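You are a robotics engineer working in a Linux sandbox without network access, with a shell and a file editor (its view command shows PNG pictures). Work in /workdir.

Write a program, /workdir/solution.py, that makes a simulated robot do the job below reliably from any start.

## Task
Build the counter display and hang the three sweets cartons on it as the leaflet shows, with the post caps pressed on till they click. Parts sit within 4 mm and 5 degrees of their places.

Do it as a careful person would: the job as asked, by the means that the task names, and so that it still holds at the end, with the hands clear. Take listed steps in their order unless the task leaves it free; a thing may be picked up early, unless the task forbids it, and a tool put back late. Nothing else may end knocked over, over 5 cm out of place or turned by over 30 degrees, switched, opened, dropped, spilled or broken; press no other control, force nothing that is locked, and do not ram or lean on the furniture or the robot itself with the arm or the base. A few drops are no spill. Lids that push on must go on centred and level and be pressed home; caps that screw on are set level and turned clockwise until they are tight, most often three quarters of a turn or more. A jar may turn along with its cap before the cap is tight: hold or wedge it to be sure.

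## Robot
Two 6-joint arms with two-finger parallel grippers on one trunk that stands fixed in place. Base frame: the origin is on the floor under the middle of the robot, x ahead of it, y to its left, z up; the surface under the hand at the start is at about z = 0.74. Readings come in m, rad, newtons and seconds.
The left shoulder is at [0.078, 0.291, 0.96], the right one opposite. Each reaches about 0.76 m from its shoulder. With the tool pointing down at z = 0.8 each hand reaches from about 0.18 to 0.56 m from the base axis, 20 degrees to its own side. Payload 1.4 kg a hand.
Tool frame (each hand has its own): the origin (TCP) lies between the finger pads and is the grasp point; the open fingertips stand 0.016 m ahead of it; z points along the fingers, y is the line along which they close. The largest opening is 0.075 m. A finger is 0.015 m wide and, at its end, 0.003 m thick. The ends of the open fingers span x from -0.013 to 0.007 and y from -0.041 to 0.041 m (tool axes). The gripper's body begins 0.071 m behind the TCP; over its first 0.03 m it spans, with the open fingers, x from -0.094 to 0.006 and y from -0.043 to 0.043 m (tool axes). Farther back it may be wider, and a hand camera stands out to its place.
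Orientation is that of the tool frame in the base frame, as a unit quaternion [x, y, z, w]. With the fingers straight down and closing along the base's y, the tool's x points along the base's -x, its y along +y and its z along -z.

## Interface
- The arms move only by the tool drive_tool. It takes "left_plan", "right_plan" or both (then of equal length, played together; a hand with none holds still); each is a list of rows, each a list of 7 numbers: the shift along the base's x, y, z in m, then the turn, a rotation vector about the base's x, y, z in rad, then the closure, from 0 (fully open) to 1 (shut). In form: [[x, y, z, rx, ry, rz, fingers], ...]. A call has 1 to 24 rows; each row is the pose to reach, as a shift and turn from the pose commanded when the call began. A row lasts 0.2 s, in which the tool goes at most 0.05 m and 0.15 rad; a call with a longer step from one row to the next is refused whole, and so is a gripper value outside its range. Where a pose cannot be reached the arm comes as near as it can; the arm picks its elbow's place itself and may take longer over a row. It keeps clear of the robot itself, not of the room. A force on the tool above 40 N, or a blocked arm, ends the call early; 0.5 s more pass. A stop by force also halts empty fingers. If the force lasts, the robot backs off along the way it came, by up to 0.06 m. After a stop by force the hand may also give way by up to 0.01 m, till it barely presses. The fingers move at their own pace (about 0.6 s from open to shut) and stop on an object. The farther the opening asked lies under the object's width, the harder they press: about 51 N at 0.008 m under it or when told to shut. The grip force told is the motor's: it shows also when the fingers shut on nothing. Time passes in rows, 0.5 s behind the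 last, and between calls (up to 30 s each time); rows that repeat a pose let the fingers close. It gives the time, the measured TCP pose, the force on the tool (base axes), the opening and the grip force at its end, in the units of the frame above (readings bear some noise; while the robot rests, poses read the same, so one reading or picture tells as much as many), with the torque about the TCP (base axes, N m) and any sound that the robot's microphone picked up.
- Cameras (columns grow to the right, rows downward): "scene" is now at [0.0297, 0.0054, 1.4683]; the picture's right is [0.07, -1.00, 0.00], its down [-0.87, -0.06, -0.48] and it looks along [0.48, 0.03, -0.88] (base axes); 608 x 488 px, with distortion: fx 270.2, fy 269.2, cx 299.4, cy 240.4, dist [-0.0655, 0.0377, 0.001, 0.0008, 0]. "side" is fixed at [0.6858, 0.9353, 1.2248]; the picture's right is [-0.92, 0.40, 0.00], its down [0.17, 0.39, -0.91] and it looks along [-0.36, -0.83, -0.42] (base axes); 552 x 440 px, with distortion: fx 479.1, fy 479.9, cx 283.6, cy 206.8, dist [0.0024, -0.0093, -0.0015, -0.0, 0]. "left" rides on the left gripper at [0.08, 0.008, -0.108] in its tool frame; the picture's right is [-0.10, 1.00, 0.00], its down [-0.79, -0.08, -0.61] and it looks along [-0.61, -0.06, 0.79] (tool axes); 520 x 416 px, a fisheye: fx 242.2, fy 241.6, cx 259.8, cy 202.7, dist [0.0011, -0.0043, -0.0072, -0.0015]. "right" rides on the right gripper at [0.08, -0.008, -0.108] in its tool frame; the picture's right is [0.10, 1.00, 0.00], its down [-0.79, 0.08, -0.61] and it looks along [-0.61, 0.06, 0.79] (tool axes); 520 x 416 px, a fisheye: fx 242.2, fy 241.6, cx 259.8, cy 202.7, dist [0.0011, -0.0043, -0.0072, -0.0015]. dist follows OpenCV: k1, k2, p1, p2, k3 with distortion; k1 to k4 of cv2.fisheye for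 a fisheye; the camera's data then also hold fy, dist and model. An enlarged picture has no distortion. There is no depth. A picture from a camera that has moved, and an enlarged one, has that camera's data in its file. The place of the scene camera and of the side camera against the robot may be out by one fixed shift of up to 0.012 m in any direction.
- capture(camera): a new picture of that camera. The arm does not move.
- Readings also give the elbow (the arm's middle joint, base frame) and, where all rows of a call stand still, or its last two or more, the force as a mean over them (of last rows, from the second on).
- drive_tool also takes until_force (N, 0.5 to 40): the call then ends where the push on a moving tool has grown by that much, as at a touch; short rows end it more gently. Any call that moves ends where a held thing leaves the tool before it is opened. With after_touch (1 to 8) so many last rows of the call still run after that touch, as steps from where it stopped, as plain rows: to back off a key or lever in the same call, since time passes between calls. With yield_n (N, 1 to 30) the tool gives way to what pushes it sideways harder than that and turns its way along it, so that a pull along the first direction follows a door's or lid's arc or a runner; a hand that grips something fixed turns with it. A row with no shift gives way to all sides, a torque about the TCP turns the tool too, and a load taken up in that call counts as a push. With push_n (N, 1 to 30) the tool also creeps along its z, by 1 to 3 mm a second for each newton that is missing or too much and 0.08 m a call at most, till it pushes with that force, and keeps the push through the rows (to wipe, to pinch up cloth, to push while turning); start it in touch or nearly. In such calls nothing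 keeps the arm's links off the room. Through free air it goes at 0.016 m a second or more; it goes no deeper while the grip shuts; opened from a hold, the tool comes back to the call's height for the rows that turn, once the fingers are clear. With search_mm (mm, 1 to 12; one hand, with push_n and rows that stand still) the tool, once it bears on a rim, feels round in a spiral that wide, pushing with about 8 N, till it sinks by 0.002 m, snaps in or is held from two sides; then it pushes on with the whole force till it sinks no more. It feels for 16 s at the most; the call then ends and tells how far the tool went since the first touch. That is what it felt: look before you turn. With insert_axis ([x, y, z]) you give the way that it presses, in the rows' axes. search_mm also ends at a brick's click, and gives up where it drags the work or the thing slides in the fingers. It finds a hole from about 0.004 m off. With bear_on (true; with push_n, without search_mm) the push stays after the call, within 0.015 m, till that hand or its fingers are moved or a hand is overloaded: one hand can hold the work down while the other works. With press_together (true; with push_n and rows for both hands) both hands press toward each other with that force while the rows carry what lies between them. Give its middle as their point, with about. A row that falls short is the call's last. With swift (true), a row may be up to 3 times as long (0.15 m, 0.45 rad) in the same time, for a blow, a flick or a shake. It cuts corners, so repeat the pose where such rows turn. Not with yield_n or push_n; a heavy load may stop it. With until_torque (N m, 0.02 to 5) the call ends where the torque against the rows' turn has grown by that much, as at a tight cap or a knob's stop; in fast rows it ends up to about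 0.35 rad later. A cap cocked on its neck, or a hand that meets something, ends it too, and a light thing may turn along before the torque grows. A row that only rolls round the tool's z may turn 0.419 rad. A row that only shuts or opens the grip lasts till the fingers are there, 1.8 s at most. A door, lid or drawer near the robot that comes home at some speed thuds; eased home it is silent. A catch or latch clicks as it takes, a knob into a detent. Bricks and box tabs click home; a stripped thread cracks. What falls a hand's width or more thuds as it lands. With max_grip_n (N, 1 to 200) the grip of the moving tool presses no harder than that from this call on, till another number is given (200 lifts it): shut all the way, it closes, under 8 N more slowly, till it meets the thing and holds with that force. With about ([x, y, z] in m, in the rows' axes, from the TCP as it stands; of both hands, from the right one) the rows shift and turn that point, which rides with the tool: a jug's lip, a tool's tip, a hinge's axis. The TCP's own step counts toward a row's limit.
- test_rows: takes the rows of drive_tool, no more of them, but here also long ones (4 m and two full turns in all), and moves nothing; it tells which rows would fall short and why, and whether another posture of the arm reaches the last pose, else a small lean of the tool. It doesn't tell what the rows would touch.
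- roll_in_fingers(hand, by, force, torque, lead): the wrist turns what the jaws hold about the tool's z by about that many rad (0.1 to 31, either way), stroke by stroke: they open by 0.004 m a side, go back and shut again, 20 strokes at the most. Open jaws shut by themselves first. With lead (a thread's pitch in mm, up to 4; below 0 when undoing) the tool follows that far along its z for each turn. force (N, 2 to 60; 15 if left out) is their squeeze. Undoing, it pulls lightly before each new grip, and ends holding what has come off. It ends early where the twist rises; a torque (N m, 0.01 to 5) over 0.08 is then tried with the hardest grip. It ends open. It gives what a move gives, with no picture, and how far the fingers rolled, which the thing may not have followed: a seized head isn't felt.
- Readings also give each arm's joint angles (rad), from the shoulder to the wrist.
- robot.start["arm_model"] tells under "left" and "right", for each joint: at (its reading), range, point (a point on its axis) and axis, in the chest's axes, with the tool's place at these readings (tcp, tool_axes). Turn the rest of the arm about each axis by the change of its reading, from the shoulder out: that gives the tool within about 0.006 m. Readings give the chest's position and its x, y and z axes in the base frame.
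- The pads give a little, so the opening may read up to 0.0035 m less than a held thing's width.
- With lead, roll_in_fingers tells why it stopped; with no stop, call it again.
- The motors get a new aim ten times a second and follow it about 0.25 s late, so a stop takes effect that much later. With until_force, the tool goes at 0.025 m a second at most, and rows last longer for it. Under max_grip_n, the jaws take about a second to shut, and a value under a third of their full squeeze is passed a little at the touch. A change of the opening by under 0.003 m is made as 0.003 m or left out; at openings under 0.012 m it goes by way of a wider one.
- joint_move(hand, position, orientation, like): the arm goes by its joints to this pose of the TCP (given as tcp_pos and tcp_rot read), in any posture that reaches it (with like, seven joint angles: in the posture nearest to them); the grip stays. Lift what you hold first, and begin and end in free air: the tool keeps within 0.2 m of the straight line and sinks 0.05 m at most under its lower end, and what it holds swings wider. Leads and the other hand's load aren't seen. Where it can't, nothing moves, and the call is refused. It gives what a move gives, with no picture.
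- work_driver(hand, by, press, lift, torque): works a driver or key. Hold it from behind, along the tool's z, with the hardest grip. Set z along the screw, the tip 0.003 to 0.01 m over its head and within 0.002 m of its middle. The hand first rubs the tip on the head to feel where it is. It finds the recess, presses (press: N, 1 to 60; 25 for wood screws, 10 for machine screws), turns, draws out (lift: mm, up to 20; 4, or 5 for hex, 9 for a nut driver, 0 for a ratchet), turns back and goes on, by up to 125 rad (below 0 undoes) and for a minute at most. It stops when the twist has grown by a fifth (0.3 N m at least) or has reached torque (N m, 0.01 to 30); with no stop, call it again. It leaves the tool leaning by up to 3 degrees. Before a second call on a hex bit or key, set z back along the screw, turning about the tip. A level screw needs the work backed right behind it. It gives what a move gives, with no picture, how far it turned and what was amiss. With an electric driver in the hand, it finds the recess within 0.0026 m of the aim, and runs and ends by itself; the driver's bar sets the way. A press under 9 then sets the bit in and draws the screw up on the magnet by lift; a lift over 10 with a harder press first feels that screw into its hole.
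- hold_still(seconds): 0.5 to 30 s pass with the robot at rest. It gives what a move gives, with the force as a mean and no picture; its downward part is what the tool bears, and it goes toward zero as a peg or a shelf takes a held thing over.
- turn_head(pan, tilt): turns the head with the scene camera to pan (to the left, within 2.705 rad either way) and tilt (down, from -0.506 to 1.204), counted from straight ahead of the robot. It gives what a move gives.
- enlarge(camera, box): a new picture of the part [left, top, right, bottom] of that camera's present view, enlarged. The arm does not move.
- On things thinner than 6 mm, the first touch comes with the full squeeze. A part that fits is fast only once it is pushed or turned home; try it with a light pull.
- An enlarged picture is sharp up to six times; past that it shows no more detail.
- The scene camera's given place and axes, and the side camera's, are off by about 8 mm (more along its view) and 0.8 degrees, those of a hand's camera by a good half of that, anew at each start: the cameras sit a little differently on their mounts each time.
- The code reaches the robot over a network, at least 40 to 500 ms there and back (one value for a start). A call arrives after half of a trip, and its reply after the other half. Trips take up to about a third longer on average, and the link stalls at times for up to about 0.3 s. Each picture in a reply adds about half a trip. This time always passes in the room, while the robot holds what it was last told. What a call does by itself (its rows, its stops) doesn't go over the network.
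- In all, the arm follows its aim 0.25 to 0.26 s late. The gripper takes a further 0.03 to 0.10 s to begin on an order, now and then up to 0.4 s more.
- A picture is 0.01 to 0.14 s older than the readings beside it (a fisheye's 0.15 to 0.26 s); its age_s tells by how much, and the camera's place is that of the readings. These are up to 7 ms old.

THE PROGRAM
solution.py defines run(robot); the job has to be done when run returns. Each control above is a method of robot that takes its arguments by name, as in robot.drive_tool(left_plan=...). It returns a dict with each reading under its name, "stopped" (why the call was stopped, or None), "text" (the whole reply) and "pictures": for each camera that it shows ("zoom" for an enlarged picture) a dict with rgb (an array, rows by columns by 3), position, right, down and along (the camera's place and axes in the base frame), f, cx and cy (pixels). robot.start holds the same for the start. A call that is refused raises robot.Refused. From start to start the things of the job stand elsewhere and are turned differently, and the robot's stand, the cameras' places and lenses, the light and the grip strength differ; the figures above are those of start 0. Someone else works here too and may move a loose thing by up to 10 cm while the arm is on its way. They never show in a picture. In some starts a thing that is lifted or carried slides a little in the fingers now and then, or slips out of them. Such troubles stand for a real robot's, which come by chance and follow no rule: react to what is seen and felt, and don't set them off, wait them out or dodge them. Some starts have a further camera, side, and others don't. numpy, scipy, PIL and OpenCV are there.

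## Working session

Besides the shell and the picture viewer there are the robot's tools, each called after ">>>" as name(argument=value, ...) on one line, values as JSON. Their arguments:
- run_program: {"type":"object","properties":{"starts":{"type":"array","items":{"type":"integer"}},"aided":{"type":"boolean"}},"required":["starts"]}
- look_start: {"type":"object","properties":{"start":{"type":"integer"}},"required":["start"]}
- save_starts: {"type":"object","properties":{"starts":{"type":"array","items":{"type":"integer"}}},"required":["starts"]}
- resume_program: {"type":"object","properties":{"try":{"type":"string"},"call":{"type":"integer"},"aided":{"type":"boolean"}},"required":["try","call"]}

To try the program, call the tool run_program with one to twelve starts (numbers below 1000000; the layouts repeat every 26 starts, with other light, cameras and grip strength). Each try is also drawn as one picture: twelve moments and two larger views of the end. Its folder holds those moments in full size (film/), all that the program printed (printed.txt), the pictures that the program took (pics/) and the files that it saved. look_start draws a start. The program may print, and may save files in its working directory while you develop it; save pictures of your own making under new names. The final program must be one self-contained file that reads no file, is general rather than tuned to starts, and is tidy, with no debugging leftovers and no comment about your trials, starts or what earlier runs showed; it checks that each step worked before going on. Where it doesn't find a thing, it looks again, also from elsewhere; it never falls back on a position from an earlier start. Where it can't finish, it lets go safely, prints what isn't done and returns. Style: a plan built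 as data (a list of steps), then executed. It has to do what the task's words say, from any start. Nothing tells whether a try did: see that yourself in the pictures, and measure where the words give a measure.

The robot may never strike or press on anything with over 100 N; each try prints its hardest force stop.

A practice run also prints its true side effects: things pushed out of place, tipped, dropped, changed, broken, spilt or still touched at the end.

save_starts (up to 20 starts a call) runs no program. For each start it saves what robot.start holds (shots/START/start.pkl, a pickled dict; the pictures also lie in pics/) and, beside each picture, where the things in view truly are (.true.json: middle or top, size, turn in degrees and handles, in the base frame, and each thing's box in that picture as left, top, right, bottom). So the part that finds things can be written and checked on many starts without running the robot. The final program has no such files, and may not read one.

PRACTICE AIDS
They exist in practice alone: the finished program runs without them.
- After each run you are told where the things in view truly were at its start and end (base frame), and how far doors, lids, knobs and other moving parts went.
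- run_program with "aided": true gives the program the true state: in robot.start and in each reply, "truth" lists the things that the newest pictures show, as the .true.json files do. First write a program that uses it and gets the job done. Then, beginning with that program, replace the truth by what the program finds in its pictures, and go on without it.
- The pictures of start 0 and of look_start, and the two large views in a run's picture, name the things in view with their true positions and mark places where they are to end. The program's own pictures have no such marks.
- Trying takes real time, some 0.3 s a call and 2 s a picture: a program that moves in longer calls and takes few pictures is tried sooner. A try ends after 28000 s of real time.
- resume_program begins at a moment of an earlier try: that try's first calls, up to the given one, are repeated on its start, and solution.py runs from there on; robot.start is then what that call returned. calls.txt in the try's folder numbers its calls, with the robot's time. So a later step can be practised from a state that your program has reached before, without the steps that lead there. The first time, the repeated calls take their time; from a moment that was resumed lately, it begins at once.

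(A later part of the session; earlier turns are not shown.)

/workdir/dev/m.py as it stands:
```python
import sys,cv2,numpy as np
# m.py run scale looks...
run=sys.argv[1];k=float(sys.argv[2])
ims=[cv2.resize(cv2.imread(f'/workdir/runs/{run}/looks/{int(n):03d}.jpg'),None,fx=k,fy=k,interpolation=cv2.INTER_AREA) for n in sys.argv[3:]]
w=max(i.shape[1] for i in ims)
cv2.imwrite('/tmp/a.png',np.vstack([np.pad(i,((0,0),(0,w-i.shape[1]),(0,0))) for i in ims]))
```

>>> run_program(starts=[324,325,326,327,328,329,330,331,332,333,334,335], aided=true)

```text
start 324: the program ran to its end; ended at 1082 s after 562 calls; force stops 0; side effects: none; picture: runs/033_start324/film.png
truly, at the start (base frame, m): grooved post middle [0.56, -0.2, 0.874], turned -90.0 degrees; grooved post middle [0.56, -0.29, 0.874], turned -90.0 degrees; plain pegboard middle [0.435, 0.345, 0.784], turned -90.0 degrees; notched pegboard middle [0.525, 0.345, 0.791], turned -90.0 degrees; header sign middle [0.345, 0.345, 0.774], turned -90.0 degrees; display hook middle [0.438, -0.19, 0.781], turned -90.0 degrees; red sweets carton middle [0.284, -0.178, 0.797], turned -180.0 degrees; display hook middle [0.438, -0.26, 0.781], turned -90.0 degrees; yellow sweets carton middle [0.481, -0.392, 0.797], turned -46.0 degrees; display hook middle [0.438, -0.33, 0.781], turned -90.0 degrees; pink sweets carton middle [0.303, -0.268, 0.797], turned -160.0 degrees; post cap middle [0.303, 0.362, 0.757], turned 176.0 degrees; post cap middle [0.35, -0.205, 0.757], turned 56.0 degrees; stand board middle [0.435, 0.03, 0.769], turned -90.0 degrees; stand foot middle [0.465, 0.03, 0.771], turned -90.0 degrees
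truly, at the end (base frame, m): grooved post middle [0.489, 0.15, 0.884], turned -90.0 degrees; grooved post middle [0.489, -0.09, 0.884], turned -90.0 degrees; plain pegboard middle [0.49, 0.029, 0.829], turned -90.0 degrees; notched pegboard middle [0.489, 0.031, 0.906], turned -90.0 degrees; header sign middle [0.488, 0.031, 0.974], turned -90.0 degrees; display hook middle [0.461, 0.102, 0.922], turned -90.0 degrees; red sweets carton middle [0.452, 0.102, 0.872], turned -90.0 degrees; display hook middle [0.461, 0.031, 0.922], turned -90.0 degrees; yellow sweets carton middle [0.452, 0.031, 0.872], turned -90.0 degrees; display hook middle [0.461, -0.039, 0.922], turned -90.0 degrees; pink sweets carton middle [0.453, -0.039, 0.872], turned -87.0 degrees; post cap middle [0.488, 0.15, 1.009], turned 90.0 degrees; post cap middle [0.489, -0.09, 1.009], turned -90.0 degrees

start 325: the program ran to its end; ended at 786 s after 537 calls; force stops 0; side effects: none; picture: runs/033_start325/film.png
truly, at the start (base frame, m): grooved post middle [0.56, -0.25, 0.874], turned -90.0 degrees; grooved post middle [0.56, -0.34, 0.874], turned -90.0 degrees; plain pegboard middle [0.435, 0.295, 0.784], turned -90.0 degrees; notched pegboard middle [0.525, 0.295, 0.791], turned -90.0 degrees; header sign middle [0.345, 0.295, 0.774], turned -90.0 degrees; display hook middle [0.438, -0.24, 0.781], turned -90.0 degrees; red sweets carton middle [0.324, -0.408, 0.797], turned 138.0 degrees; display hook middle [0.438, -0.31, 0.781], turned -90.0 degrees; yellow sweets carton middle [0.327, -0.031, 0.797], turned -75.0 degrees; display hook middle [0.438, -0.38, 0.781], turned -90.0 degrees; pink sweets carton middle [0.4, -0.539, 0.757], turned -176.0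 degrees; post cap middle [0.292, 0.067, 0.757], turned -169.0 degrees; post cap middle [0.282, 0.161, 0.757], turned 83.0 degrees; stand board middle [0.435, -0.02, 0.769], turned -90.0 degrees; stand foot middle [0.465, -0.02, 0.771], turned -90.0 degrees
truly, at the end (base frame, m): grooved post middle [0.489, 0.1, 0.884], turned -90.0 degrees; grooved post middle [0.489, -0.14, 0.884], turned -90.0 degrees; plain pegboard middle [0.49, -0.021, 0.829], turned 90.0 degrees; notched pegboard middle [0.489, -0.019, 0.906], turned -90.0 degrees; header sign middle [0.488, -0.02, 0.974], turned -90.0 degrees; display hook middle [0.461, 0.051, 0.922], turned -90.0 degrees; red sweets carton middle [0.453, 0.051, 0.872], turned 91.0 degrees; display hook middle [0.461, -0.019, 0.922], turned -90.0 degrees; yellow sweets carton middle [0.451, -0.019, 0.872], turned -89.0 degrees; display hook middle [0.461, -0.089, 0.922], turned -90.0 degrees; pink sweets carton middle [0.453, -0.089, 0.872], turned -90.0 degrees; post cap middle [0.488, -0.14, 1.009], turned -90.0 degrees; post cap middle [0.488, 0.1, 1.009], turned 90.0 degrees

start 326: the program ran to its end; ended at 1084 s after 507 calls; force stops 0; side effects: none; picture: runs/033_start326/film.png
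truly, at the start (base frame, m): grooved post middle [0.51, -0.2, 0.874], turned -90.0 degrees; grooved post middle [0.51, -0.29, 0.874], turned -90.0 degrees; plain pegboard middle [0.385, 0.345, 0.784], turned -90.0 degrees; notched pegboard middle [0.475, 0.345, 0.791], turned -90.0 degrees; header sign middle [0.295, 0.345, 0.774], turned -90.0 degrees; display hook middle [0.388, -0.19, 0.781], turned -90.0 degrees; red sweets carton middle [0.545, -0.12, 0.797], turned 29.0 degrees; display hook middle [0.388, -0.26, 0.781], turned -90.0 degrees; yellow sweets carton middle [0.496, -0.348, 0.797], turned 159.0 degrees; display hook middle [0.388, -0.33, 0.781], turned -90.0 degrees; pink sweets carton middle [0.285, -0.274, 0.797], turned 150.0 degrees; post cap middle [0.293, 0.101, 0.757], turned -73.0 degrees; post cap middle [0.572, 0.048, 0.754], turned 137.0 degrees; stand board middle [0.385, 0.03, 0.769], turned -90.0 degrees; stand foot middle [0.415, 0.03, 0.771], turned -90.0 degrees
truly, at the end (base frame, m): grooved post middle [0.439, 0.15, 0.884], turned -90.0 degrees; grooved post middle [0.439, -0.09, 0.884], turned -90.0 degrees; plain pegboard middle [0.44, 0.031, 0.829], turned -90.0 degrees; notched pegboard middle [0.439, 0.031, 0.906], turned -90.0 degrees; header sign middle [0.438, 0.03, 0.974], turned 90.0 degrees; display hook middle [0.411, 0.101, 0.922], turned -90.0 degrees; red sweets carton middle [0.403, 0.1, 0.872], turned -90.0 degrees; display hook middle [0.411, 0.031, 0.922], turned -90.0 degrees; yellow sweets carton middle [0.401, 0.031, 0.872], turned 89.0 degrees; display hook middle [0.411, -0.039, 0.922], turned -90.0 degrees; pink sweets carton middle [0.403, -0.039, 0.872], turned -90.0 degrees; post cap middle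 [0.438, 0.15, 1.009], turned 89.0 degrees; post cap middle [0.438, -0.09, 1.009], turned 90.0 degrees

start 327: the program ran to its end; ended at 785 s after 530 calls; force stops 0; side effects: none; picture: runs/033_start327/film.png
truly, at the start (base frame, m): grooved post middle [0.56, -0.1, 0.874], turned -90.0 degrees; grooved post middle [0.56, -0.19, 0.874], turned -90.0 degrees; plain pegboard middle [0.435, 0.445, 0.784], turned -90.0 degrees; notched pegboard middle [0.525, 0.445, 0.791], turned -90.0 degrees; header sign middle [0.345, 0.445, 0.774], turned -90.0 degrees; display hook middle [0.438, -0.09, 0.781], turned -90.0 degrees; red sweets carton middle [0.262, -0.024, 0.797], turned -10.0 degrees; display hook middle [0.438, -0.16, 0.781], turned -90.0 degrees; yellow sweets carton middle [0.335, 0.021, 0.797], turned 136.0 degrees; display hook middle [0.438, -0.23, 0.781], turned -90.0 degrees; pink sweets carton middle [0.296, -0.305, 0.797], turned 79.0 degrees; post cap middle [0.356, 0.242, 0.757], turned -50.0 degrees; post cap middle [0.566, -0.017, 0.757], turned 150.0 degrees; stand board middle [0.435, 0.13, 0.769], turned -90.0 degrees; stand foot middle [0.465, 0.13, 0.771], turned -90.0 degrees
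truly, at the end (base frame, m): grooved post middle [0.489, 0.25, 0.884], turned -90.0 degrees; grooved post middle [0.489, 0.01, 0.884], turned -90.0 degrees; plain pegboard middle [0.49, 0.131, 0.829], turned 90.0 degrees; notched pegboard middle [0.489, 0.129, 0.906], turned -90.0 degrees; header sign middle [0.488, 0.13, 0.974], turned -90.0 degrees; display hook middle [0.461, 0.199, 0.922], turned -90.0 degrees; red sweets carton middle [0.452, 0.199, 0.872], turned 90.0 degrees; display hook middle [0.461, 0.13, 0.922], turned -90.0 degrees; yellow sweets carton middle [0.452, 0.13, 0.872], turned 90.0 degrees; display hook middle [0.461, 0.059, 0.922], turned -90.0 degrees; pink sweets carton middle [0.455, 0.06, 0.872], turned -89.0 degrees; post cap middle [0.489, 0.01, 1.01], turned -90.0 degrees; post cap middle [0.489, 0.25, 1.009], turned -90.0 degrees

start 328: the program ran to its end; ended at 573 s after 368 calls; force stops 0; side effects: none; picture: runs/033_start328/film.png
truly, at the start (base frame, m): grooved post middle [0.51, -0.2, 0.874], turned -90.0 degrees; grooved post middle [0.51, -0.29, 0.874], turned -90.0 degrees; plain pegboard middle [0.385, 0.345, 0.784], turned -90.0 degrees; notched pegboard middle [0.475, 0.345, 0.791], turned -90.0 degrees; header sign middle [0.295, 0.345, 0.774], turned -90.0 degrees; display hook middle [0.388, -0.19, 0.781], turned -90.0 degrees; red sweets carton middle [0.267, -0.027, 0.797], turned 176.0 degrees; display hook middle [0.388, -0.26, 0.781], turned -90.0 degrees; yellow sweets carton middle [0.32, -0.496, 0.757], turned 156.0 degrees; display hook middle [0.388, -0.33, 0.781], turned -90.0 degrees; pink sweets carton middle [0.242, -0.3, 0.797], turned -114.0 degrees; post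 cap middle [0.285, 0.184, 0.757], turned -16.0 degrees; post cap middle [0.55, -0.148, 0.757], turned 148.0 degrees; stand board middle [0.385, 0.03, 0.769], turned -90.0 degrees; stand foot middle [0.415, 0.03, 0.771], turned -90.0 degrees
truly, at the end (base frame, m): grooved post middle [0.44, 0.15, 0.884], turned -90.0 degrees; grooved post middle [0.44, -0.09, 0.884], turned -90.0 degrees; plain pegboard middle [0.44, 0.029, 0.829], turned 90.0 degrees; notched pegboard middle [0.458, -0.412, 0.765], turned -172.0 degrees; header sign middle [0.295, 0.345, 0.774], turned -90.0 degrees; display hook middle [0.387, -0.19, 0.781], turned -90.0 degrees; red sweets carton middle [0.267, -0.027, 0.797], turned 176.0 degrees; display hook middle [0.387, -0.26, 0.781], turned -90.0 degrees; yellow sweets carton middle [0.32, -0.496, 0.757], turned 156.0 degrees; display hook middle [0.388, -0.33, 0.781], turned -90.0 degrees; pink sweets carton middle [0.242, -0.3, 0.797], turned -114.0 degrees; post cap middle [0.285, 0.184, 0.757], turned -16.0 degrees; post cap middle [0.55, -0.148, 0.757], turned 148.0 degrees
Setback: the plain pegboard slipped out of the left hand.
Setback: the notched pegboard slipped out of the left hand.
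Setback: the notched pegboard slipped out of the right hand.
Setback: the notched pegboard is not where it was.
Setback: the notched pegboard is not where it was.
Setback: the notched pegboard is not where it was.
Setback: the notched pegboard is not where it was.
Setback: the right arm did not get through: None.
Setback: the notched pegboard has turned too far in the fingers.
Not done: the notched pegboard into the grooves.
Not done: the left hook into its notch.
Not done: the middle hook into its notch.
Not done: the right hook into its notch.
Not done: the sign into the grooves.
Not done: the left cap onto its post.
Not done: the left cap pressed till it clicks.
Not done: the right cap onto its post.
Not done: the right cap pressed till it clicks.
Not done: the red carton onto the left hook.
Not done: the yellow carton onto the middle hook.
Not done: the pink carton onto the right hook.

start 329: the program ran to its end; ended at 1007 s after 392 calls; force stops 0; side effects: none; picture: runs/033_start329/film.png
truly, at the start (base frame, m): grooved post middle [0.56, -0.2, 0.874], turned -90.0 degrees; grooved post middle [0.56, -0.29, 0.874], turned -90.0 degrees; plain pegboard middle [0.435, 0.345, 0.784], turned -90.0 degrees; notched pegboard middle [0.525, 0.345, 0.791], turned -90.0 degrees; header sign middle [0.345, 0.345, 0.774], turned -90.0 degrees; display hook middle [0.438, -0.19, 0.781], turned -90.0 degrees; red sweets carton middle [0.528, -0.378, 0.797], turned 46.0 degrees; display hook middle [0.438, -0.26, 0.781], turned -90.0 degrees; yellow sweets carton middle [0.286, -0.071, 0.797], turned 145.0 degrees; display hook middle [0.438, -0.33, 0.781], turned -90.0 degrees; pink sweets carton middle [0.681, -0.253, 0.757], turned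 -90.0 degrees; post cap middle [0.244, -0.244, 0.752], turned 91.0 degrees; post cap middle [0.342, -0.165, 0.757], turned 117.0 degrees; stand board middle [0.435, 0.03, 0.769], turned -90.0 degrees; stand foot middle [0.465, 0.03, 0.771], turned -90.0 degrees
truly, at the end (base frame, m): grooved post middle [0.49, 0.15, 0.884], turned -90.0 degrees; grooved post middle [0.49, -0.09, 0.884], turned -90.0 degrees; plain pegboard middle [0.49, 0.03, 0.829], turned 90.0 degrees; notched pegboard middle [0.49, 0.031, 0.906], turned -90.0 degrees; header sign middle [0.345, 0.345, 0.774], turned -90.0 degrees; display hook middle [0.462, 0.102, 0.923], turned -91.0 degrees; red sweets carton middle [0.528, -0.378, 0.797], turned 46.0 degrees; display hook middle [0.49, -0.011, 0.793], turned -121.0 degrees; yellow sweets carton middle [0.286, -0.071, 0.797], turned 145.0 degrees; display hook middle [0.462, 0.031, 0.923], turned -91.0 degrees; pink sweets carton middle [0.681, -0.253, 0.757], turned -90.0 degrees; post cap middle [0.244, -0.244, 0.752], turned 90.0 degrees; post cap middle [0.342, -0.165, 0.757], turned 118.0 degrees
Setback: the hook slipped out of the right hand.
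Setback: the hook slipped out of the right hand.
Setback: there is no way to get at the hook.
Setback: there is no way to get at the hook.
Setback: there is no way to get at the hook.
Setback: there is no way to get at the hook.
Setback: there is no way to get at the hook.
Setback: there is no way to get at the hook.
Setback: there is no way to get at the hook.
Setback: there is no way to get at the hook.
Not done: the right hook into its notch.
Not done: the sign into the grooves.
Not done: the left cap onto its post.
Not done: the left cap pressed till it clicks.
Not done: the right cap onto its post.
Not done: the right cap pressed till it clicks.
Not done: the red carton onto the left hook.
Not done: the yellow carton onto the middle hook.
Not done: the pink carton onto the right hook.

start 330: the program ran to its end; ended at 1213 s after 675 calls; force stops 0; side effects: none; picture: runs/033_start330/film.png
truly, at the start (base frame, m): grooved post middle [0.51, -0.15, 0.874], turned -90.0 degrees; grooved post middle [0.51, -0.24, 0.874], turned -90.0 degrees; plain pegboard middle [0.385, 0.395, 0.784], turned -90.0 degrees; notched pegboard middle [0.475, 0.395, 0.791], turned -90.0 degrees; header sign middle [0.295, 0.395, 0.774], turned -90.0 degrees; display hook middle [0.388, -0.14, 0.781], turned -90.0 degrees; red sweets carton middle [0.3, -0.293, 0.797], turned -95.0 degrees; display hook middle [0.388, -0.21, 0.781], turned -90.0 degrees; yellow sweets carton middle [0.216, -0.104, 0.797], turned -29.0 degrees; display hook middle [0.388, -0.28, 0.781], turned -90.0 degrees; pink sweets carton middle [0.41, -0.33, 0.797], turned -4.0 degrees; post cap middle [0.332, 0.439, 0.757], turned 12.0 degrees; post cap middle [0.533,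 -0.099, 0.757], turned -51.0 degrees; stand board middle [0.385, 0.08, 0.769], turned -90.0 degrees; stand foot middle [0.415, 0.08, 0.771], turned -90.0 degrees
truly, at the end (base frame, m): grooved post middle [0.438, 0.2, 0.884], turned -90.0 degrees; grooved post middle [0.439, -0.04, 0.884], turned -90.0 degrees; plain pegboard middle [0.44, 0.081, 0.829], turned 90.0 degrees; notched pegboard middle [0.438, 0.081, 0.906], turned -90.0 degrees; header sign middle [0.437, 0.081, 0.974], turned 90.0 degrees; display hook middle [0.41, 0.15, 0.922], turned -90.0 degrees; red sweets carton middle [0.405, 0.15, 0.872], turned -89.0 degrees; display hook middle [0.41, 0.081, 0.922], turned -90.0 degrees; yellow sweets carton middle [0.401, 0.081, 0.872], turned 90.0 degrees; display hook middle [0.41, 0.01, 0.922], turned -90.0 degrees; pink sweets carton middle [0.401, 0.01, 0.872], turned -85.0 degrees; post cap middle [0.437, 0.2, 1.009], turned 91.0 degrees; post cap middle [0.437, -0.04, 1.009], turned -90.0 degrees

start 331: the program ran to its end; ended at 983 s after 602 calls; force stops 0; side effects: none; picture: runs/033_start331/film.png
truly, at the start (base frame, m): grooved post middle [0.46, -0.1, 0.874], turned -90.0 degrees; grooved post middle [0.46, -0.19, 0.874], turned -90.0 degrees; plain pegboard middle [0.335, 0.445, 0.784], turned -90.0 degrees; notched pegboard middle [0.425, 0.445, 0.791], turned -90.0 degrees; header sign middle [0.245, 0.445, 0.774], turned -90.0 degrees; display hook middle [0.338, -0.09, 0.781], turned -90.0 degrees; red sweets carton middle [0.574, -0.015, 0.757], turned -114.0 degrees; display hook middle [0.338, -0.16, 0.781], turned -90.0 degrees; yellow sweets carton middle [0.265, -0.395, 0.757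], turned -157.0 degrees; display hook middle [0.338, -0.23, 0.781], turned -90.0 degrees; pink sweets carton middle [0.256, -0.196, 0.797], turned -84.0 degrees; post cap middle [0.463, 0.225, 0.757], turned 146.0 degrees; post cap middle [0.19, 0.22, 0.757], turned -49.0 degrees; stand foot middle [0.365, 0.13, 0.771], turned -90.0 degrees; stand board middle [0.335, 0.13, 0.769], turned -90.0 degrees
truly, at the end (base frame, m): grooved post middle [0.389, 0.25, 0.884], turned -90.0 degrees; grooved post middle [0.389, 0.01, 0.884], turned -90.0 degrees; plain pegboard middle [0.39, 0.129, 0.829], turned 90.0 degrees; notched pegboard middle [0.389, 0.13, 0.906], turned -90.0 degrees; header sign middle [0.389, 0.129, 0.974], turned 90.0 degrees; display hook middle [0.361, 0.2, 0.922], turned -90.0 degrees; red sweets carton middle [0.354, 0.2, 0.872], turned -90.0 degrees; display hook middle [0.361, 0.13, 0.922], turned -90.0 degrees; yellow sweets carton middle [0.356, 0.13, 0.872], turned -90.0 degrees; display hook middle [0.361, 0.06, 0.922], turned -90.0 degrees; pink sweets carton middle [0.352, 0.06, 0.872], turned -90.0 degrees; post cap middle [0.389, 0.25, 1.009], turned 90.0 degrees; post cap middle [0.389, 0.01, 1.009], turned -90.0 degrees

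start 332: the program ran to its end; ended at 1344 s after 705 calls; force stops 0; side effects: stand gift0 is still touched; picture: runs/033_start332/film.png
truly, at the start (base frame, m): grooved post middle [0.56, -0.2, 0.874], turned -90.0 degrees; grooved post middle [0.56, -0.29, 0.874], turned -90.0 degrees; plain pegboard middle [0.435, 0.345, 0.784], turned -90.0 degrees; notched pegboard middle [0.525, 0.345, 0.791], turned -90.0 degrees; header sign middle [0.345, 0.345, 0.774], turned -90.0 degrees; display hook middle [0.438, -0.19, 0.781], turned -90.0 degrees; red sweets carton middle [0.279, -0.095, 0.797], turned 93.0 degrees; display hook middle [0.438, -0.26, 0.781], turned -90.0 degrees; yellow sweets carton middle [0.42, -0.376, 0.797], turned -5.0 degrees; display hook middle [0.438, -0.33, 0.781], turned -90.0 degrees; pink sweets carton middle [0.523, -0.382, 0.797], turned 2.0 degrees; post cap middle [0.358, 0.014, 0.757], turned 77.0 degrees; post cap middle [0.295, -0.35, 0.757], turned 145.0 degrees; stand board middle [0.435, 0.03, 0.769], turned -90.0 degrees; stand foot middle [0.465, 0.03, 0.771], turned -90.0 degrees
truly, at the end (base frame, m): grooved post middle [0.49, 0.15, 0.884], turned -90.0 degrees; grooved post middle [0.49, -0.09, 0.884], turned -90.0 degrees; plain pegboard middle [0.49, 0.03, 0.829], turned -90.0 degrees; notched pegboard middle [0.49, 0.03, 0.906], turned -90.0 degrees; header sign middle [0.49, 0.03, 0.974], turned -90.0 degrees; display hook middle [0.462, 0.1, 0.922], turned -90.0 degrees; red sweets carton middle [0.2, 0.086, 0.779], turned -20.0 degrees; display hook middle [0.462, 0.03, 0.922], turned -90.0 degrees; yellow sweets carton middle [0.42, -0.376, 0.797], turned -5.0 degrees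; display hook middle [0.462, -0.04, 0.922], turned -90.0 degrees; pink sweets carton middle [0.523, -0.382, 0.797], turned 2.0 degrees; post cap middle [0.49, 0.15, 1.009], turned 90.0 degrees; post cap middle [0.49, -0.09, 1.009], turned 90.0 degrees
Setback: the right arm did not get through: stopped in row 12 (right hand): the held thing left the tool; the commanded pose is now the measured one.
Setback: the right arm did not get through: None.
Setback: the red carton slipped out of the right hand.
Setback: the red carton is not where it was.
Setback: the red carton is not where it was.
Setback: no carton is to be found.
Setback: no carton is to be found.
Setback: no carton is to be found.
Not done: the red carton onto the left hook.
Not done: the yellow carton onto the middle hook.
Not done: the pink carton onto the right hook.

start 333: the program ran to its end; ended at 1017 s after 643 calls; force stops 0; side effects: none; picture: runs/033_start333/film.png
truly, at the start (base frame, m): grooved post middle [0.56, -0.3, 0.874], turned -90.0 degrees; grooved post middle [0.56, -0.39, 0.874], turned -90.0 degrees; plain pegboard middle [0.435, 0.245, 0.784], turned -90.0 degrees; notched pegboard middle [0.525, 0.245, 0.791], turned -90.0 degrees; header sign middle [0.345, 0.245, 0.774], turned -90.0 degrees; display hook middle [0.438, -0.29, 0.781], turned -90.0 degrees; red sweets carton middle [0.324, -0.19, 0.797], turned -93.0 degrees; display hook middle [0.438, -0.36, 0.781], turned -90.0 degrees; yellow sweets carton middle [0.293, -0.362, 0.797], turned 147.0 degrees; display hook middle [0.438, -0.43, 0.781], turned -90.0 degrees; pink sweets carton middle [0.326, -0.115, 0.797], turned -178.0 degrees; post cap middle [0.246, -0.055, 0.753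], turned 9.0 degrees; post cap middle [0.345, 0.001, 0.757], turned -79.0 degrees; stand board middle [0.435, -0.07, 0.769], turned -90.0 degrees; stand foot middle [0.465, -0.07, 0.771], turned -90.0 degrees
truly, at the end (base frame, m): grooved post middle [0.489, 0.05, 0.884], turned -90.0 degrees; grooved post middle [0.489, -0.19, 0.884], turned -90.0 degrees; plain pegboard middle [0.49, -0.07, 0.829], turned 90.0 degrees; notched pegboard middle [0.489, -0.071, 0.906], turned -90.0 degrees; header sign middle [0.488, -0.071, 0.974], turned -90.0 degrees; display hook middle [0.461, -0.001, 0.922], turned -90.0 degrees; red sweets carton middle [0.453, -0.002, 0.872], turned -89.0 degrees; display hook middle [0.461, -0.071, 0.922], turned -90.0 degrees; yellow sweets carton middle [0.452, -0.07, 0.872], turned 91.0 degrees; display hook middle [0.461, -0.141, 0.922], turned -90.0 degrees; pink sweets carton middle [0.452, -0.142, 0.872], turned -90.0 degrees; post cap middle [0.489, -0.19, 1.009], turned -90.0 degrees; post cap middle [0.489, 0.05, 1.009], turned -90.0 degrees
Setback: the cap slipped out of the right hand.
Setback: the red carton slipped out of the left hand.

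start 334: the program ran to its end; ended at 1019 s after 613 calls; force stops 0; side effects: none; picture: runs/033_start334/film.png
truly, at the start (base frame, m): grooved post middle [0.51, -0.25, 0.874], turned -90.0 degrees; grooved post middle [0.51, -0.34, 0.874], turned -90.0 degrees; plain pegboard middle [0.385, 0.295, 0.784], turned -90.0 degrees; notched pegboard middle [0.475, 0.295, 0.791], turned -90.0 degrees; header sign middle [0.295, 0.295, 0.774], turned -90.0 degrees; display hook middle [0.388, -0.24, 0.781], turned -90.0 degrees; red sweets carton middle [0.29, -0.307, 0.797], turned -69.0 degrees; display hook middle [0.388, -0.31, 0.781], turned -90.0 degrees; yellow sweets carton middle [0.261, -0.076, 0.797], turned -161.0 degrees; display hook middle [0.388, -0.38, 0.781], turned -90.0 degrees; pink sweets carton middle [0.487, -0.414, 0.797], turned -158.0 degrees; post cap middle [0.293, -0.011, 0.757], turned -2.0 degrees; post cap middle [0.219, 0.19, 0.757], turned -48.0 degrees; stand board middle [0.385, -0.02, 0.769], turned -90.0 degrees; stand foot middle [0.415, -0.02, 0.771], turned -90.0 degrees
truly, at the end (base frame, m): grooved post middle [0.439, 0.1, 0.884], turned -90.0 degrees; grooved post middle [0.439, -0.14, 0.884], turned -90.0 degrees; plain pegboard middle [0.44, -0.02, 0.829], turned -90.0 degrees; notched pegboard middle [0.439, -0.019, 0.906], turned -90.0 degrees; header sign middle [0.438, -0.02, 0.974], turned -90.0 degrees; display hook middle [0.411, 0.051, 0.922], turned -90.0 degrees; red sweets carton middle [0.403, 0.051, 0.872], turned -90.0 degrees; display hook middle [0.411, -0.019, 0.922], turned -90.0 degrees; yellow sweets carton middle [0.403, -0.019, 0.872], turned -89.0 degrees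; display hook middle [0.411, -0.089, 0.922], turned -90.0 degrees; pink sweets carton middle [0.403, -0.089, 0.872], turned -89.0 degrees; post cap middle [0.439, -0.14, 1.009], turned -90.0 degrees; post cap middle [0.439, 0.1, 1.009], turned 90.0 degrees

start 335: the program ran to its end; ended at 1548 s after 824 calls; force stops 0; side effects: none; picture: runs/033_start335/film.png
truly, at the start (base frame, m): grooved post middle [0.56, -0.2, 0.874], turned -90.0 degrees; grooved post middle [0.56, -0.29, 0.874], turned -90.0 degrees; plain pegboard middle [0.435, 0.345, 0.784], turned -90.0 degrees; notched pegboard middle [0.525, 0.345, 0.791], turned -90.0 degrees; header sign middle [0.345, 0.345, 0.774], turned -90.0 degrees; display hook middle [0.438, -0.19, 0.781], turned -90.0 degrees; red sweets carton middle [0.308, -0.187, 0.797], turned -114.0 degrees; display hook middle [0.438, -0.26, 0.781], turned -90.0 degrees; yellow sweets carton middle [0.263, -0.337, 0.797], turned -52.0 degrees; display hook middle [0.438, -0.33, 0.781], turned -90.0 degrees; pink sweets carton middle [0.338, -0.39, 0.797], turned -145.0 degrees; post cap middle [0.277, -0.048, 0.757], turned 112.0 degrees; post cap middle [0.308, 0.016, 0.757], turned -171.0 degrees; stand board middle [0.435, 0.03, 0.769], turned -90.0 degrees; stand foot middle [0.465, 0.03, 0.771], turned -90.0 degrees
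truly, at the end (base frame, m): grooved post middle [0.49, 0.15, 0.884], turned -89.0 degrees; grooved post middle [0.489, -0.09, 0.884], turned -90.0 degrees; plain pegboard middle [0.49, 0.03, 0.829], turned -90.0 degrees; notched pegboard middle [0.489, 0.031, 0.906], turned -90.0 degrees; header sign middle [0.489, 0.031, 0.974], turned -90.0 degrees; display hook middle [0.462, 0.102, 0.922], turned -90.0 degrees; red sweets carton middle [0.453, 0.102, 0.872], turned -91.0 degrees; display hook middle [0.461, 0.032, 0.922], turned -90.0 degrees; yellow sweets carton middle [0.453, 0.032, 0.872], turned 91.0 degrees; display hook middle [0.461, -0.039, 0.922], turned -90.0 degrees; pink sweets carton middle [0.453, -0.039, 0.872], turned -90.0 degrees; post cap middle [0.489, -0.09, 1.009], turned -90.0 degrees; post cap middle [0.489, 0.15, 1.009], turned -89.0 degrees
Setback: no free way for the right arm.
Setback: the hook slipped out of the right hand.
Setback: the cap slipped out of the left hand.
Setback: the yellow carton slipped out of the right hand.
```

```bash
cd /workdir; grep -v "miss\|MEM" runs/033_start328/trace.txt | cut -c1-210 | sed -n '45,200p'
```

```text
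[76 114/237] look027 r m0.65/337 cam[-0.9 0.5 0.7 0.1 -0.1 0.1] | post q0.70 d[-0.1 0.0 0.0 -0.0 0.1 0.1] ERR[-0.3, -0.9, 0.3] yaw0 tilt 0/1 | foot q0.60 d[0.1 0.2 0.3 0.1 0.1 0.0] ERR[0.1, -0.1, 0.2] yaw0 tilt
[77 116/240] probe 9.8
[78 118/243]    drive right 3 {'until_force': 10} F [0.0, 0.5, -1.2] w 0.0237 46.9 
[79 119/246] entered 0.9 short 0
[83 122/251] look028 r m0.80/205 cam[-0.3 -0.0 0.5 -0.0 -0.1 0.1] | post q0.83 d[-0.5 -0.1 0.5 0.1 -0.2 -0.0] ERR[-0.1, -0.3, 0.5] yaw-0 tilt 0/0
[83 122/252] sits post [-0.5 -0.1  0.5  0.1 -0.2 -0. ]
[83 122/252] STATE 2 call 83
[84 122/256] leg plain pegboard 8.0 left at [0.0, -61.0, 64.0] z [0.0, -0.0, -1.0] w6 -> air [-65.0, -47.0, 217.0]
[89 134/271] look029 l m0.58/471 cam[-0.5 0.1 0.1 0.1 -0.1 -0.1] | plain q0.56 d[0.3 0.4 -0.6 0.2 0.0 0.0] ERR[0.3, 0.4, -0.6] yaw0 tilt 0/0
[90 138/274]    drive left 6 {'until_force': 12} F [0.3, 0.7, 0.5] w 0.0192 0.0 
[91 139/275]    drive left 1 {'max_grip_n': 50.0} F [0.0, -0.8, 0.2] w 0.0052 58.5 
[92 141/278]    drive left 6 {} F [0.3, 0.0, -0.4] w 0.0 14.2 stopped in row 6 (left hand): the held thing left the tool; the commanded pose is now the measured one
[93 143/279] TROUBLE the plain pegboard slipped out of the left hand 
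[94 145/281]    drive left 6 {'until_force': 8} F [0.4, -0.4, 0.4] w 0.0 14.0 
[97 151/287] kit 0.59 0.59 [ 0.2 -0.   0.   0.  -0.   0.1]
[105 151/296] found plain pegboard [-28.0, 307.0, 32.0] ERR[2.0, 0.9, -3.1] yaw0 tilt 1/0 v1.00 m0.54(t1) v1.00 m0.06(t0)
[106 151/300] leg plain pegboard 8.0 left at [0.0, 31.0, 64.0] z [0.0, -0.0, -1.0] w6 -> air [-93.0, -139.0, 326.0]
[110 159/307] look031 l m0.55/480 cam[-0.3 -0.6 -1.1 0.2 0.0 -0.0] | plain q0.62 d[-1.7 -1.7 2.8 -0.4 0.2 -0.2] ERR[0.4, -0.8, -0.3] yaw0 tilt 0/0
[111 163/310]    drive left 7 {'until_force': 12} F [0.2, 0.0, 0.6] w 0.0189 0.1 
[114 166/313]    drive left 1 {'max_grip_n': 50.0} F [0.1, -0.8, 0.9] w 0.0052 59.6 
[118 168/320] look032 l m0.59/628 cam[-0.1 -1.8 -0.7 -0.0 -0.1 0.1] | plain q0.58 d[-0.6 1.1 0.9 -0.2 -0.4 0.1] ERR[-0.3, -0.1, -0.3] yaw0 tilt 1/0
[118 168/320] leg plain pegboard 8.0 left at [0.0, 31.0, 64.0] z [0.0, -0.0, -1.0] w6 -> air [-93.0, -139.0, 326.0]
[123 175/334] look033 l m0.64/458 cam[2.7 -1.1 0.1 0.0 0.1 0.3] | plain q0.63 d[-0.1 0.4 0.7 -0.0 0.1 -0.0] ERR[0.8, -0.3, 0.3] yaw0 tilt 70/69
[127 184/350] look034 r m0.59/269 cam[-1.2 2.3 -0.1 0.5 0.2 0.2] | plain q0.59 d[-0.0 -0.0 0.1 -0.1 0.3 0.2] ERR[0.9, -0.2, 0.4] yaw0 tilt 70/69
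[128 187/355]    drive right 6 {'until_force': 12} F [-0.6, 1.4, 0.9] w 0.0747 0.1 
[130 190/358]    drive right 1 {'max_grip_n': 25.0} F [0.1, 0.6, 0.2] w 0.0692 22.4 
[136 197/373] look035 r m0.56/315 cam[-0.2 1.3 0.0 0.1 0.0 -0.1] | plain q0.60 d[0.6 0.0 0.7 -0.4 0.3 -0.8] ERR[0.5, -0.5, -0.2] yaw0 tilt 69/69
[136 197/373] leg plain pegboard 1.0 right at [-1.0, -31.0, 34.0] z [-0.96, 0.25, -0.12] w70 -> grooves plain [25.0, 0.0, 45.0]
[139 201/381] look036 r m0.58/185 cam[-1.1 0.6 0.4 -0.3 -0.0 0.0] | plain q0.66 d[1.8 0.2 -0.6 -0.2 0.5 0.4] ERR[0.5, -0.5, -0.3] yaw-0 tilt 0/0 | post q0.59 d[0.7 0.0 0.1 -0.0 0.3 0.3] ERR[0.6, 0.0, 0.7] yaw0 
[144 204/388] look037 r m0.59/183 cam[0.8 1.0 -0.3 -0.1 -0.1 -0.0] | plain q0.71 d[-1.9 0.1 0.4 0.1 -0.2 -0.1] ERR[1.9, -0.5, -1.1] yaw-1 tilt 0/1 | post q0.56 d[-0.6 -0.2 -0.0 0.1 -0.2 0.2] ERR[-0.0, -0.2, 0.7
[147 208/393] probe 10.6
[148 218/411]    drive right 18 {'until_force': 10} F [-0.4, -0.7, 0.0] w 0.0692 22.7 
[149 219/414] entered -0.2 short 0
[154 222/423] look038 r m0.68/214 cam[-0.0 -2.4 -1.0 0.1 -0.0 -0.2] | plain q0.77 d[0.3 0.1 -0.5 0.0 -0.2 0.2] ERR[1.0, 1.2, 0.0] yaw0 tilt 0/0
[154 222/423] sits plain pegboard [ 0.3  0.1 -0.5 -0.  -0.2  0.2]
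[154 222/423] STATE 3 call 154
[155 222/425] leg notched pegboard 1.3 left at [-2.0, 35.0, 92.0] z [0.77, 0.0, -0.64] w49 -> grooves notched [25.0, 0.0, 115.0]
[161 234/442] look039 l m0.62/359 cam[0.1 0.3 -0.9 0.1 0.0 -0.0] | notched q0.59 d[-0.1 0.0 0.0 0.0 -0.3 0.1] ERR[-0.1, 0.0, 0.5] yaw0 tilt 0/0
[162 237/444]    drive left 6 {'until_force': 12} F [-1.6, 0.8, 0.7] w 0.0614 0.0 
[163 238/447]    drive left 1 {'max_grip_n': 50.0} F [-0.1, 0.2, -0.4] w 0.0481 47.5 
[167 240/455] look040 l m0.66/554 cam[-0.4 -0.2 -0.3 0.0 -0.0 -0.0] | notched q0.64 d[-0.7 0.6 -0.1 -0.2 1.0 0.4] ERR[-0.0, 0.3, 0.3] yaw0 tilt 1/1
[167 240/455] leg notched pegboard 1.3 left at [-2.0, 35.0, 92.0] z [0.77, 0.0, -0.64] w49 -> grooves notched [25.0, 0.0, 115.0]
[168 244/458]    drive left 18 {} F [0.6, -1.4, 0.5] w 0.0163 0.0 stopped in row 9 (left hand): the held thing left the tool; the commanded pose is now the measured one heard: thud
[169 245/460] TROUBLE the notched pegboard slipped out of the left hand 
[170 248/463]    drive left 5 {'until_force': 8} F [0.1, 0.9, -1.0] w 0.0004 0.1 
[173 253/468] kit 0.53 0.54 [0.5 0.2 0.  0.  0.  0.1]
[181 253/488] found notched pegboard [109.0, 121.0, 43.0] ERR[-0.3, 0.1, 0.6] yaw-0 tilt 0/0 v0.71 m0.71(t0) v0.71 m0.71(t0) v0.71 m0.70(t0)
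[182 253/494] gone notched pegboard
[190 253/512] found notched pegboard [109.0, 121.0, 43.0] ERR[-0.3, 0.1, 0.6] yaw-0 tilt 0/0 v0.72 m0.71(t0) v0.72 m0.71(t0) v0.72 m0.71(t0)
[190 253/513] leg notched pegboard 3.7 right at [0.0, -35.0, 77.0] z [0.0, 0.71, -0.71] w6 -> grooves notched [25.0, 0.0, 115.0]
[195 282/530] look043 r m0.55/377 cam[-0.5 0.6 -1.6 -0.1 -0.1 -0.4]
[195 282/535] found notched pegboard [109.0, 121.0, 42.0] ERR[-0.2, 0.2, 0.5] yaw0 tilt 0/0 v1.00 m0.74(t0) v0.44 m0.76(t0) v0.44 m0.75(t0)
[196 290/542]    drive right 6 {'until_force': 12} F [-1.8, -1.1, 0.3] w 0.02 0.0 
[198 293/544]    drive right 1 {'max_grip_n': 50.0} F [-1.5, -1.3, 0.2] w 0.0056 58.6 
[202 294/551] look045 r m0.29/543 cam[-0.3 2.4 -1.9 -0.1 -0.2 0.1] | notched q0.29 d[0.2 -4.9 3.9 -0.7 -0.3 1.0] ERR[11.5, 7.0, 10.7] yaw-0 tilt 1/2
[205 294/555] look046 r m0.44/539 cam[4.5 -2.5 -0.4 0.5 0.1 0.6] | notched q0.49 d[0.6 -1.8 3.2 1.0 -0.7 0.5] ERR[1.6, -0.1, -1.9] yaw1 tilt 0/0
[205 294/556] leg notched pegboard 1.6 right at [-0.0, -33.0, 75.0] z [-0.0, 0.69, -0.72] w6 -> grooves notched [25.0, 0.0, 115.0]
[206 298/559]    drive right 15 {} F [2.1, 1.3, 0.3] w 0.0 13.1 stopped in row 5 (right hand): the held thing left the tool; the commanded pose is now the measured one heard: thud
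[207 299/562] TROUBLE the notched pegboard slipped out of the right hand 
[208 301/564]    drive right 5 {'until_force': 8} F [1.3, 0.4, -0.5] w 0.0 12.5 stopped in row 3 (right hand): the force on the tool changed by as much as was asked; the commanded pose now lies on the row's lin
[211 307/571] kit 0.53 0.54 [ 0.5  0.1  0.   0.  -0.   0.1]
[219 307/592] found notched pegboard [117.0, 51.0, 42.0] ERR[0.3, -0.1, 0.4] yaw-0 tilt 0/0 v0.79 m0.70(t0) v0.79 m0.69(t0) v0.79 m0.69(t0)
[220 307/601] gone notched pegboard
[228 307/622] found notched pegboard [117.0, 51.0, 42.0] ERR[0.3, -0.1, 0.4] yaw-0 tilt 0/0 v0.79 m0.70(t0) v0.79 m0.69(t0) v0.79 m0.69(t1)
[228 307/622] leg notched pegboard 1.5 left at [-5.0, -35.0, 90.0] z [0.87, 0.0, -0.5] w49 -> grooves notched [25.0, 0.0, 115.0]
[232 337/640] look049 l m0.64/165 cam[-0.6 0.5 -0.2 -0.1 -0.6 0.0]
[232 337/641] found notched pegboard None  v0.00 m0.00(t0) v0.00 m0.00(t0) v0.00 m0.00(t0)
[232 337/641] TROUBLE the notched pegboard is not where it was 
[235 345/649] kit 0.53 0.54 [ 0.5  0.2  0.   0.  -0.   0.1]
[243 345/669] found notched pegboard [117.0, 51.0, 42.0] ERR[0.3, -0.2, 0.5] yaw-0 tilt 0/0 v0.79 m0.71(t0) v0.79 m0.70(t0) v0.79 m0.70(t1)
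[244 345/679] gone notched pegboard
[252 345/698] found notched pegboard [117.0, 51.0, 42.0] ERR[0.3, -0.2, 0.4] yaw-1 tilt 0/0 v0.79 m0.70(t0) v0.79 m0.70(t0) v0.79 m0.68(t1)
[252 345/698] leg notched pegboard 2.5 left at [-2.0, -35.0, 92.0] z [0.77, 0.0, -0.64] w49 -> grooves notched [25.0, 0.0, 115.0]
[256 374/714] look053 l m0.50/240 cam[-0.8 1.0 -0.3 0.0 -0.1 -0.0]
[256 374/715] found notched pegboard None  v0.74 m0.09(t90) v0.71 m0.08(t89) v0.49 m0.10(t73)
[256 374/715] TROUBLE the notched pegboard is not where it was 
[259 384/724] kit 0.54 0.54 [ 0.4  0.1  0.   0.  -0.   0.1]
[267 384/756] found notched pegboard [117.0, 51.0, 43.0] ERR[0.2, -0.3, 0.7] yaw-1 tilt 0/0 v1.00 m0.69(t0) v1.00 m0.69(t0) v1.00 m0.69(t0)
[268 384/767] gone notched pegboard
[276 384/789] found notched pegboard [117.0, 50.0, 43.0] ERR[-0.3, -0.7, 1.3] yaw-1 tilt 1/0 v1.00 m0.71(t1) v1.00 m0.70(t0) v1.00 m0.70(t0)
[276 384/789] leg notched pegboard 3.7 left at [-2.0, -35.0, 92.0] z [0.77, 0.0, -0.64] w49 -> grooves notched [25.0, 0.0, 115.0]
[280 417/807] look057 l m0.59/237 cam[-1.4 0.4 -0.3 0.0 -0.3 0.1]
[280 417/809] found notched pegboard [85.0, 108.0, 46.0] ERR[-32.5, 57.2, 4.4] yaw54 tilt 7/0 v0.75 m0.37(t7) v0.77 m0.24(t0) v0.81 m0.26(t7)
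[280 417/812] leg notched pegboard 8.8 left at [0.0, 109.0, 71.0] z [-0.01, -0.8, -0.6] w6 -> air [-67.0, 20.0, 155.0]
[284 425/824] look059 l m0.60/517 cam[-0.5 -0.2 -0.2 -0.1 -0.1 0.0]
[284 425/826] found notched pegboard [113.0, 26.0, 43.0] ERR[-4.1, -24.8, 0.9] yaw-0 tilt 0/0 v0.58 m0.33(t0) v0.58 m0.32(t1) v0.53 m0.33(t0)
[284 425/827] leg notched pegboard 1.7 right at [-2.0, -35.0, 92.0] z [0.77, 0.0, -0.64] w49 -> grooves notched [25.0, 0.0, 115.0]
[289 440/842] look061 r m0.49/60 cam[-0.9 -0.3 0.4 -0.2 -0.2 0.2]
[289 440/843] found notched pegboard None  v1.00 m0.21(t1) v0.15 m0.40(t92) v0.23 m0.36(t92)
[289 440/843] TROUBLE the notched pegboard is not where it was 
[292 449/852] kit 0.53 0.54 [ 0.4  0.1  0.   0.  -0.   0.1]
[300 449/882] found notched pegboard [117.0, 50.0, 43.0] ERR[-0.4, -0.8, 1.4] yaw-1 tilt 1/0 v1.00 m0.71(t1) v1.00 m0.70(t0) v1.00 m0.69(t0)
[301 449/894] gone notched pegboard
[309 449/927] found notched pegboard [117.0, 50.0, 43.0] ERR[-0.4, -0.8, 1.4] yaw-1 tilt 1/0 v1.00 m0.70(t1) v1.00 m0.69(t0) v1.00 m0.69(t0)
[309 449/927] leg notched pegboard 3.7 left at [-2.0, -35.0, 92.0] z [0.77, 0.0, -0.64] w49 -> grooves notched [25.0, 0.0, 115.0]
[313 485/946] look065 l m0.60/231 cam[0.8 0.0 0.6 0.1 0.1 -0.0]
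[313 485/947] found notched pegboard None  v0.00 m0.00(t1) v0.00 m0.00(t1) v0.00 m0.00(t0)
[313 485/947] TROUBLE the notched pegboard is not where it was 
[316 494/956] kit 0.53 0.54 [ 0.5  0.2  0.   0.  -0.   0.1]
[324 494/981] found notched pegboard [117.0, 51.0, 43.0] ERR[0.2, -0.3, 0.6] yaw-1 tilt 0/0 v1.00 m0.69(t0) v1.00 m0.69(t0) v0.79 m0.70(t0)
[325 494/993] gone notched pegboard
[333 494/1026] found notched pegboard [117.0, 50.0, 43.0] ERR[-0.4, -0.7, 1.3] yaw-1 tilt 1/0 v1.00 m0.70(t1) v1.00 m0.69(t0) v1.00 m0.69(t0)
[333 494/1026] leg notched pegboard 4.3 right at [0.0, -35.0, 77.0] z [0.0, 0.71, -0.71] w6 -> grooves notched [25.0, 0.0, 115.0]
[338 529/1045] look069 r m0.56/319 cam[-2.1 0.2 -0.2 -0.0 0.1 -0.3]
[338 529/1053] found notched pegboard [118.0, 51.0, 42.0] ERR[0.6, 0.1, 0.2] yaw-0 tilt 0/0 v1.00 m0.69(t0) v0.37 m0.67(t0) v0.37 m0.67(t0)
[339 538/1059]    drive right 8 {'until_force': 12} F [-1.2, 0.2, 0.4] w 0.0192 0.0 
[343 543/1068]    drive right 1 {'max_grip_n': 50.0} F [0.1, 0.1, 3.4] w 0.0056 58.9 
[347 545/1076] look071 r m0.60/442 cam[-1.4 -0.9 -0.2 0.1 0.0 -0.2] | notched q0.64 d[0.3 -0.5 -4.0 -0.2 -0.2 0.2] ERR[0.2, -1.1, 0.5] yaw-0 tilt 2/2
[347 545/1076] leg notched pegboard 2.6 right at [-0.0, -35.0, 81.0] z [0.0, 0.71, -0.7] w6 -> grooves notched [25.0, 0.0, 115.0]
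[348 549/1083] TROUBLE the right arm did not get through: None 
[349 549/1085] kit 0.46 0.47 [0.6 0.1 0.  0.  0.  0.1]
[352 549/1089] look072 r m0.44/471 cam[1.1 -2.9 -0.2 0.7 0.0 0.6] | notched q0.51 d[0.3 -0.9 2.1 0.9 0.2 -0.1] ERR[-0.9, 0.1, 0.2] yaw-0 tilt 5/7
[353 549/1092] leg notched pegboard 4.1 right at [-1.0, -33.0, 80.0] z [0.0, 0.7, -0.71] w6 -> grooves notched [25.0, 0.0, 139.0]
[358 552/1101] look073 r m0.61/547 cam[-1.7 -1.8 -1.1 -0.2 -0.1 -0.3] | notched q0.60 d[-0.3 1.9 -2.0 -0.7 -0.5 0.1] ERR[-0.1, -0.1, 1.3] yaw1 tilt 2/2 | post q0.66 d[0.8 0.9 -1.4 -0.2 0.2 -0.6] ERR[0.7, 0.7, -
[358 552/1101] TROUBLE the notched pegboard has turned too far in the fingers 
[362 563/1120]    drive right 4 {'until_force': 10} F [0.4, -0.2, 0.0] w 0.0056 59.3 
[362 563/1120] entered 1.3 short 0
[367 566/1128] look074 r m0.45/465 cam[0.9 -0.7 -0.5 0.3 -0.1 0.1]
[367 566/1134] found notched pegboard [44.0, -444.0, 17.0] ERR[1.0, -1.6, 0.7] yaw-0 tilt 87/84 v0.69 m0.51(t87) v0.61 m0.49(t83) v0.66 m0.41(t97)
```

```bash
cd /workdir/dev && python3 m.py 033_start328 0.5 49 53 57 61 65 69 2>&1 | tail -3; grep -n "^\[34[5-9] \|^\[35[0-9] " ../runs/033_start328/trace.txt | cut -c1-260 | head -30
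```

```text
249:[347 545/1076] look071 r m0.60/442 cam[-1.4 -0.9 -0.2 0.1 0.0 -0.2] | notched q0.64 d[0.3 -0.5 -4.0 -0.2 -0.2 0.2] ERR[0.2, -1.1, 0.5] yaw-0 tilt 2/2
250:[347 545/1076] leg notched pegboard 2.6 right at [-0.0, -35.0, 81.0] z [0.0, 0.71, -0.7] w6 -> grooves notched [25.0, 0.0, 115.0]
251:[348 549/1083]       miss r 14 [18.9, 9.4, 10.7] [2.7, -5.1, 0.2] dq [-0.14, 1.68, -3.74, -3.53, -0.03, -0.31]
252:[348 549/1083] TROUBLE the right arm did not get through: None 
253:[349 549/1085] kit 0.46 0.47 [0.6 0.1 0.  0.  0.  0.1]
254:[352 549/1089] look072 r m0.44/471 cam[1.1 -2.9 -0.2 0.7 0.0 0.6] | notched q0.51 d[0.3 -0.9 2.1 0.9 0.2 -0.1] ERR[-0.9, 0.1, 0.2] yaw-0 tilt 5/7
255:[353 549/1092] leg notched pegboard 4.1 right at [-1.0, -33.0, 80.0] z [0.0, 0.7, -0.71] w6 -> grooves notched [25.0, 0.0, 139.0]
256:[354 552/1095]       miss r 3 [4.5, 2.7, -1.3] [0.5, -0.9, -0.3] dq [0.07, -1.13, 2.89, -3.04, 0.22, 0.39]
257:[358 552/1101] look073 r m0.61/547 cam[-1.7 -1.8 -1.1 -0.2 -0.1 -0.3] | notched q0.60 d[-0.3 1.9 -2.0 -0.7 -0.5 0.1] ERR[-0.1, -0.1, 1.3] yaw1 tilt 2/2 | post q0.66 d[0.8 0.9 -1.4 -0.2 0.2 -0.6] ERR[0.7, 0.7, -0.8] yaw-0 tilt 0/0 | post q0.65 d[1.1 -0.5 -0
258:[358 552/1101] TROUBLE the notched pegboard has turned too far in the fingers 
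259:[359 557/1109]       miss r 18 [-20.8, -11.9, -9.1] [3.4, 4.9, 1.5] dq [-2.99, 5.18, -5.81, 12.22, -0.14, -7.14]
```

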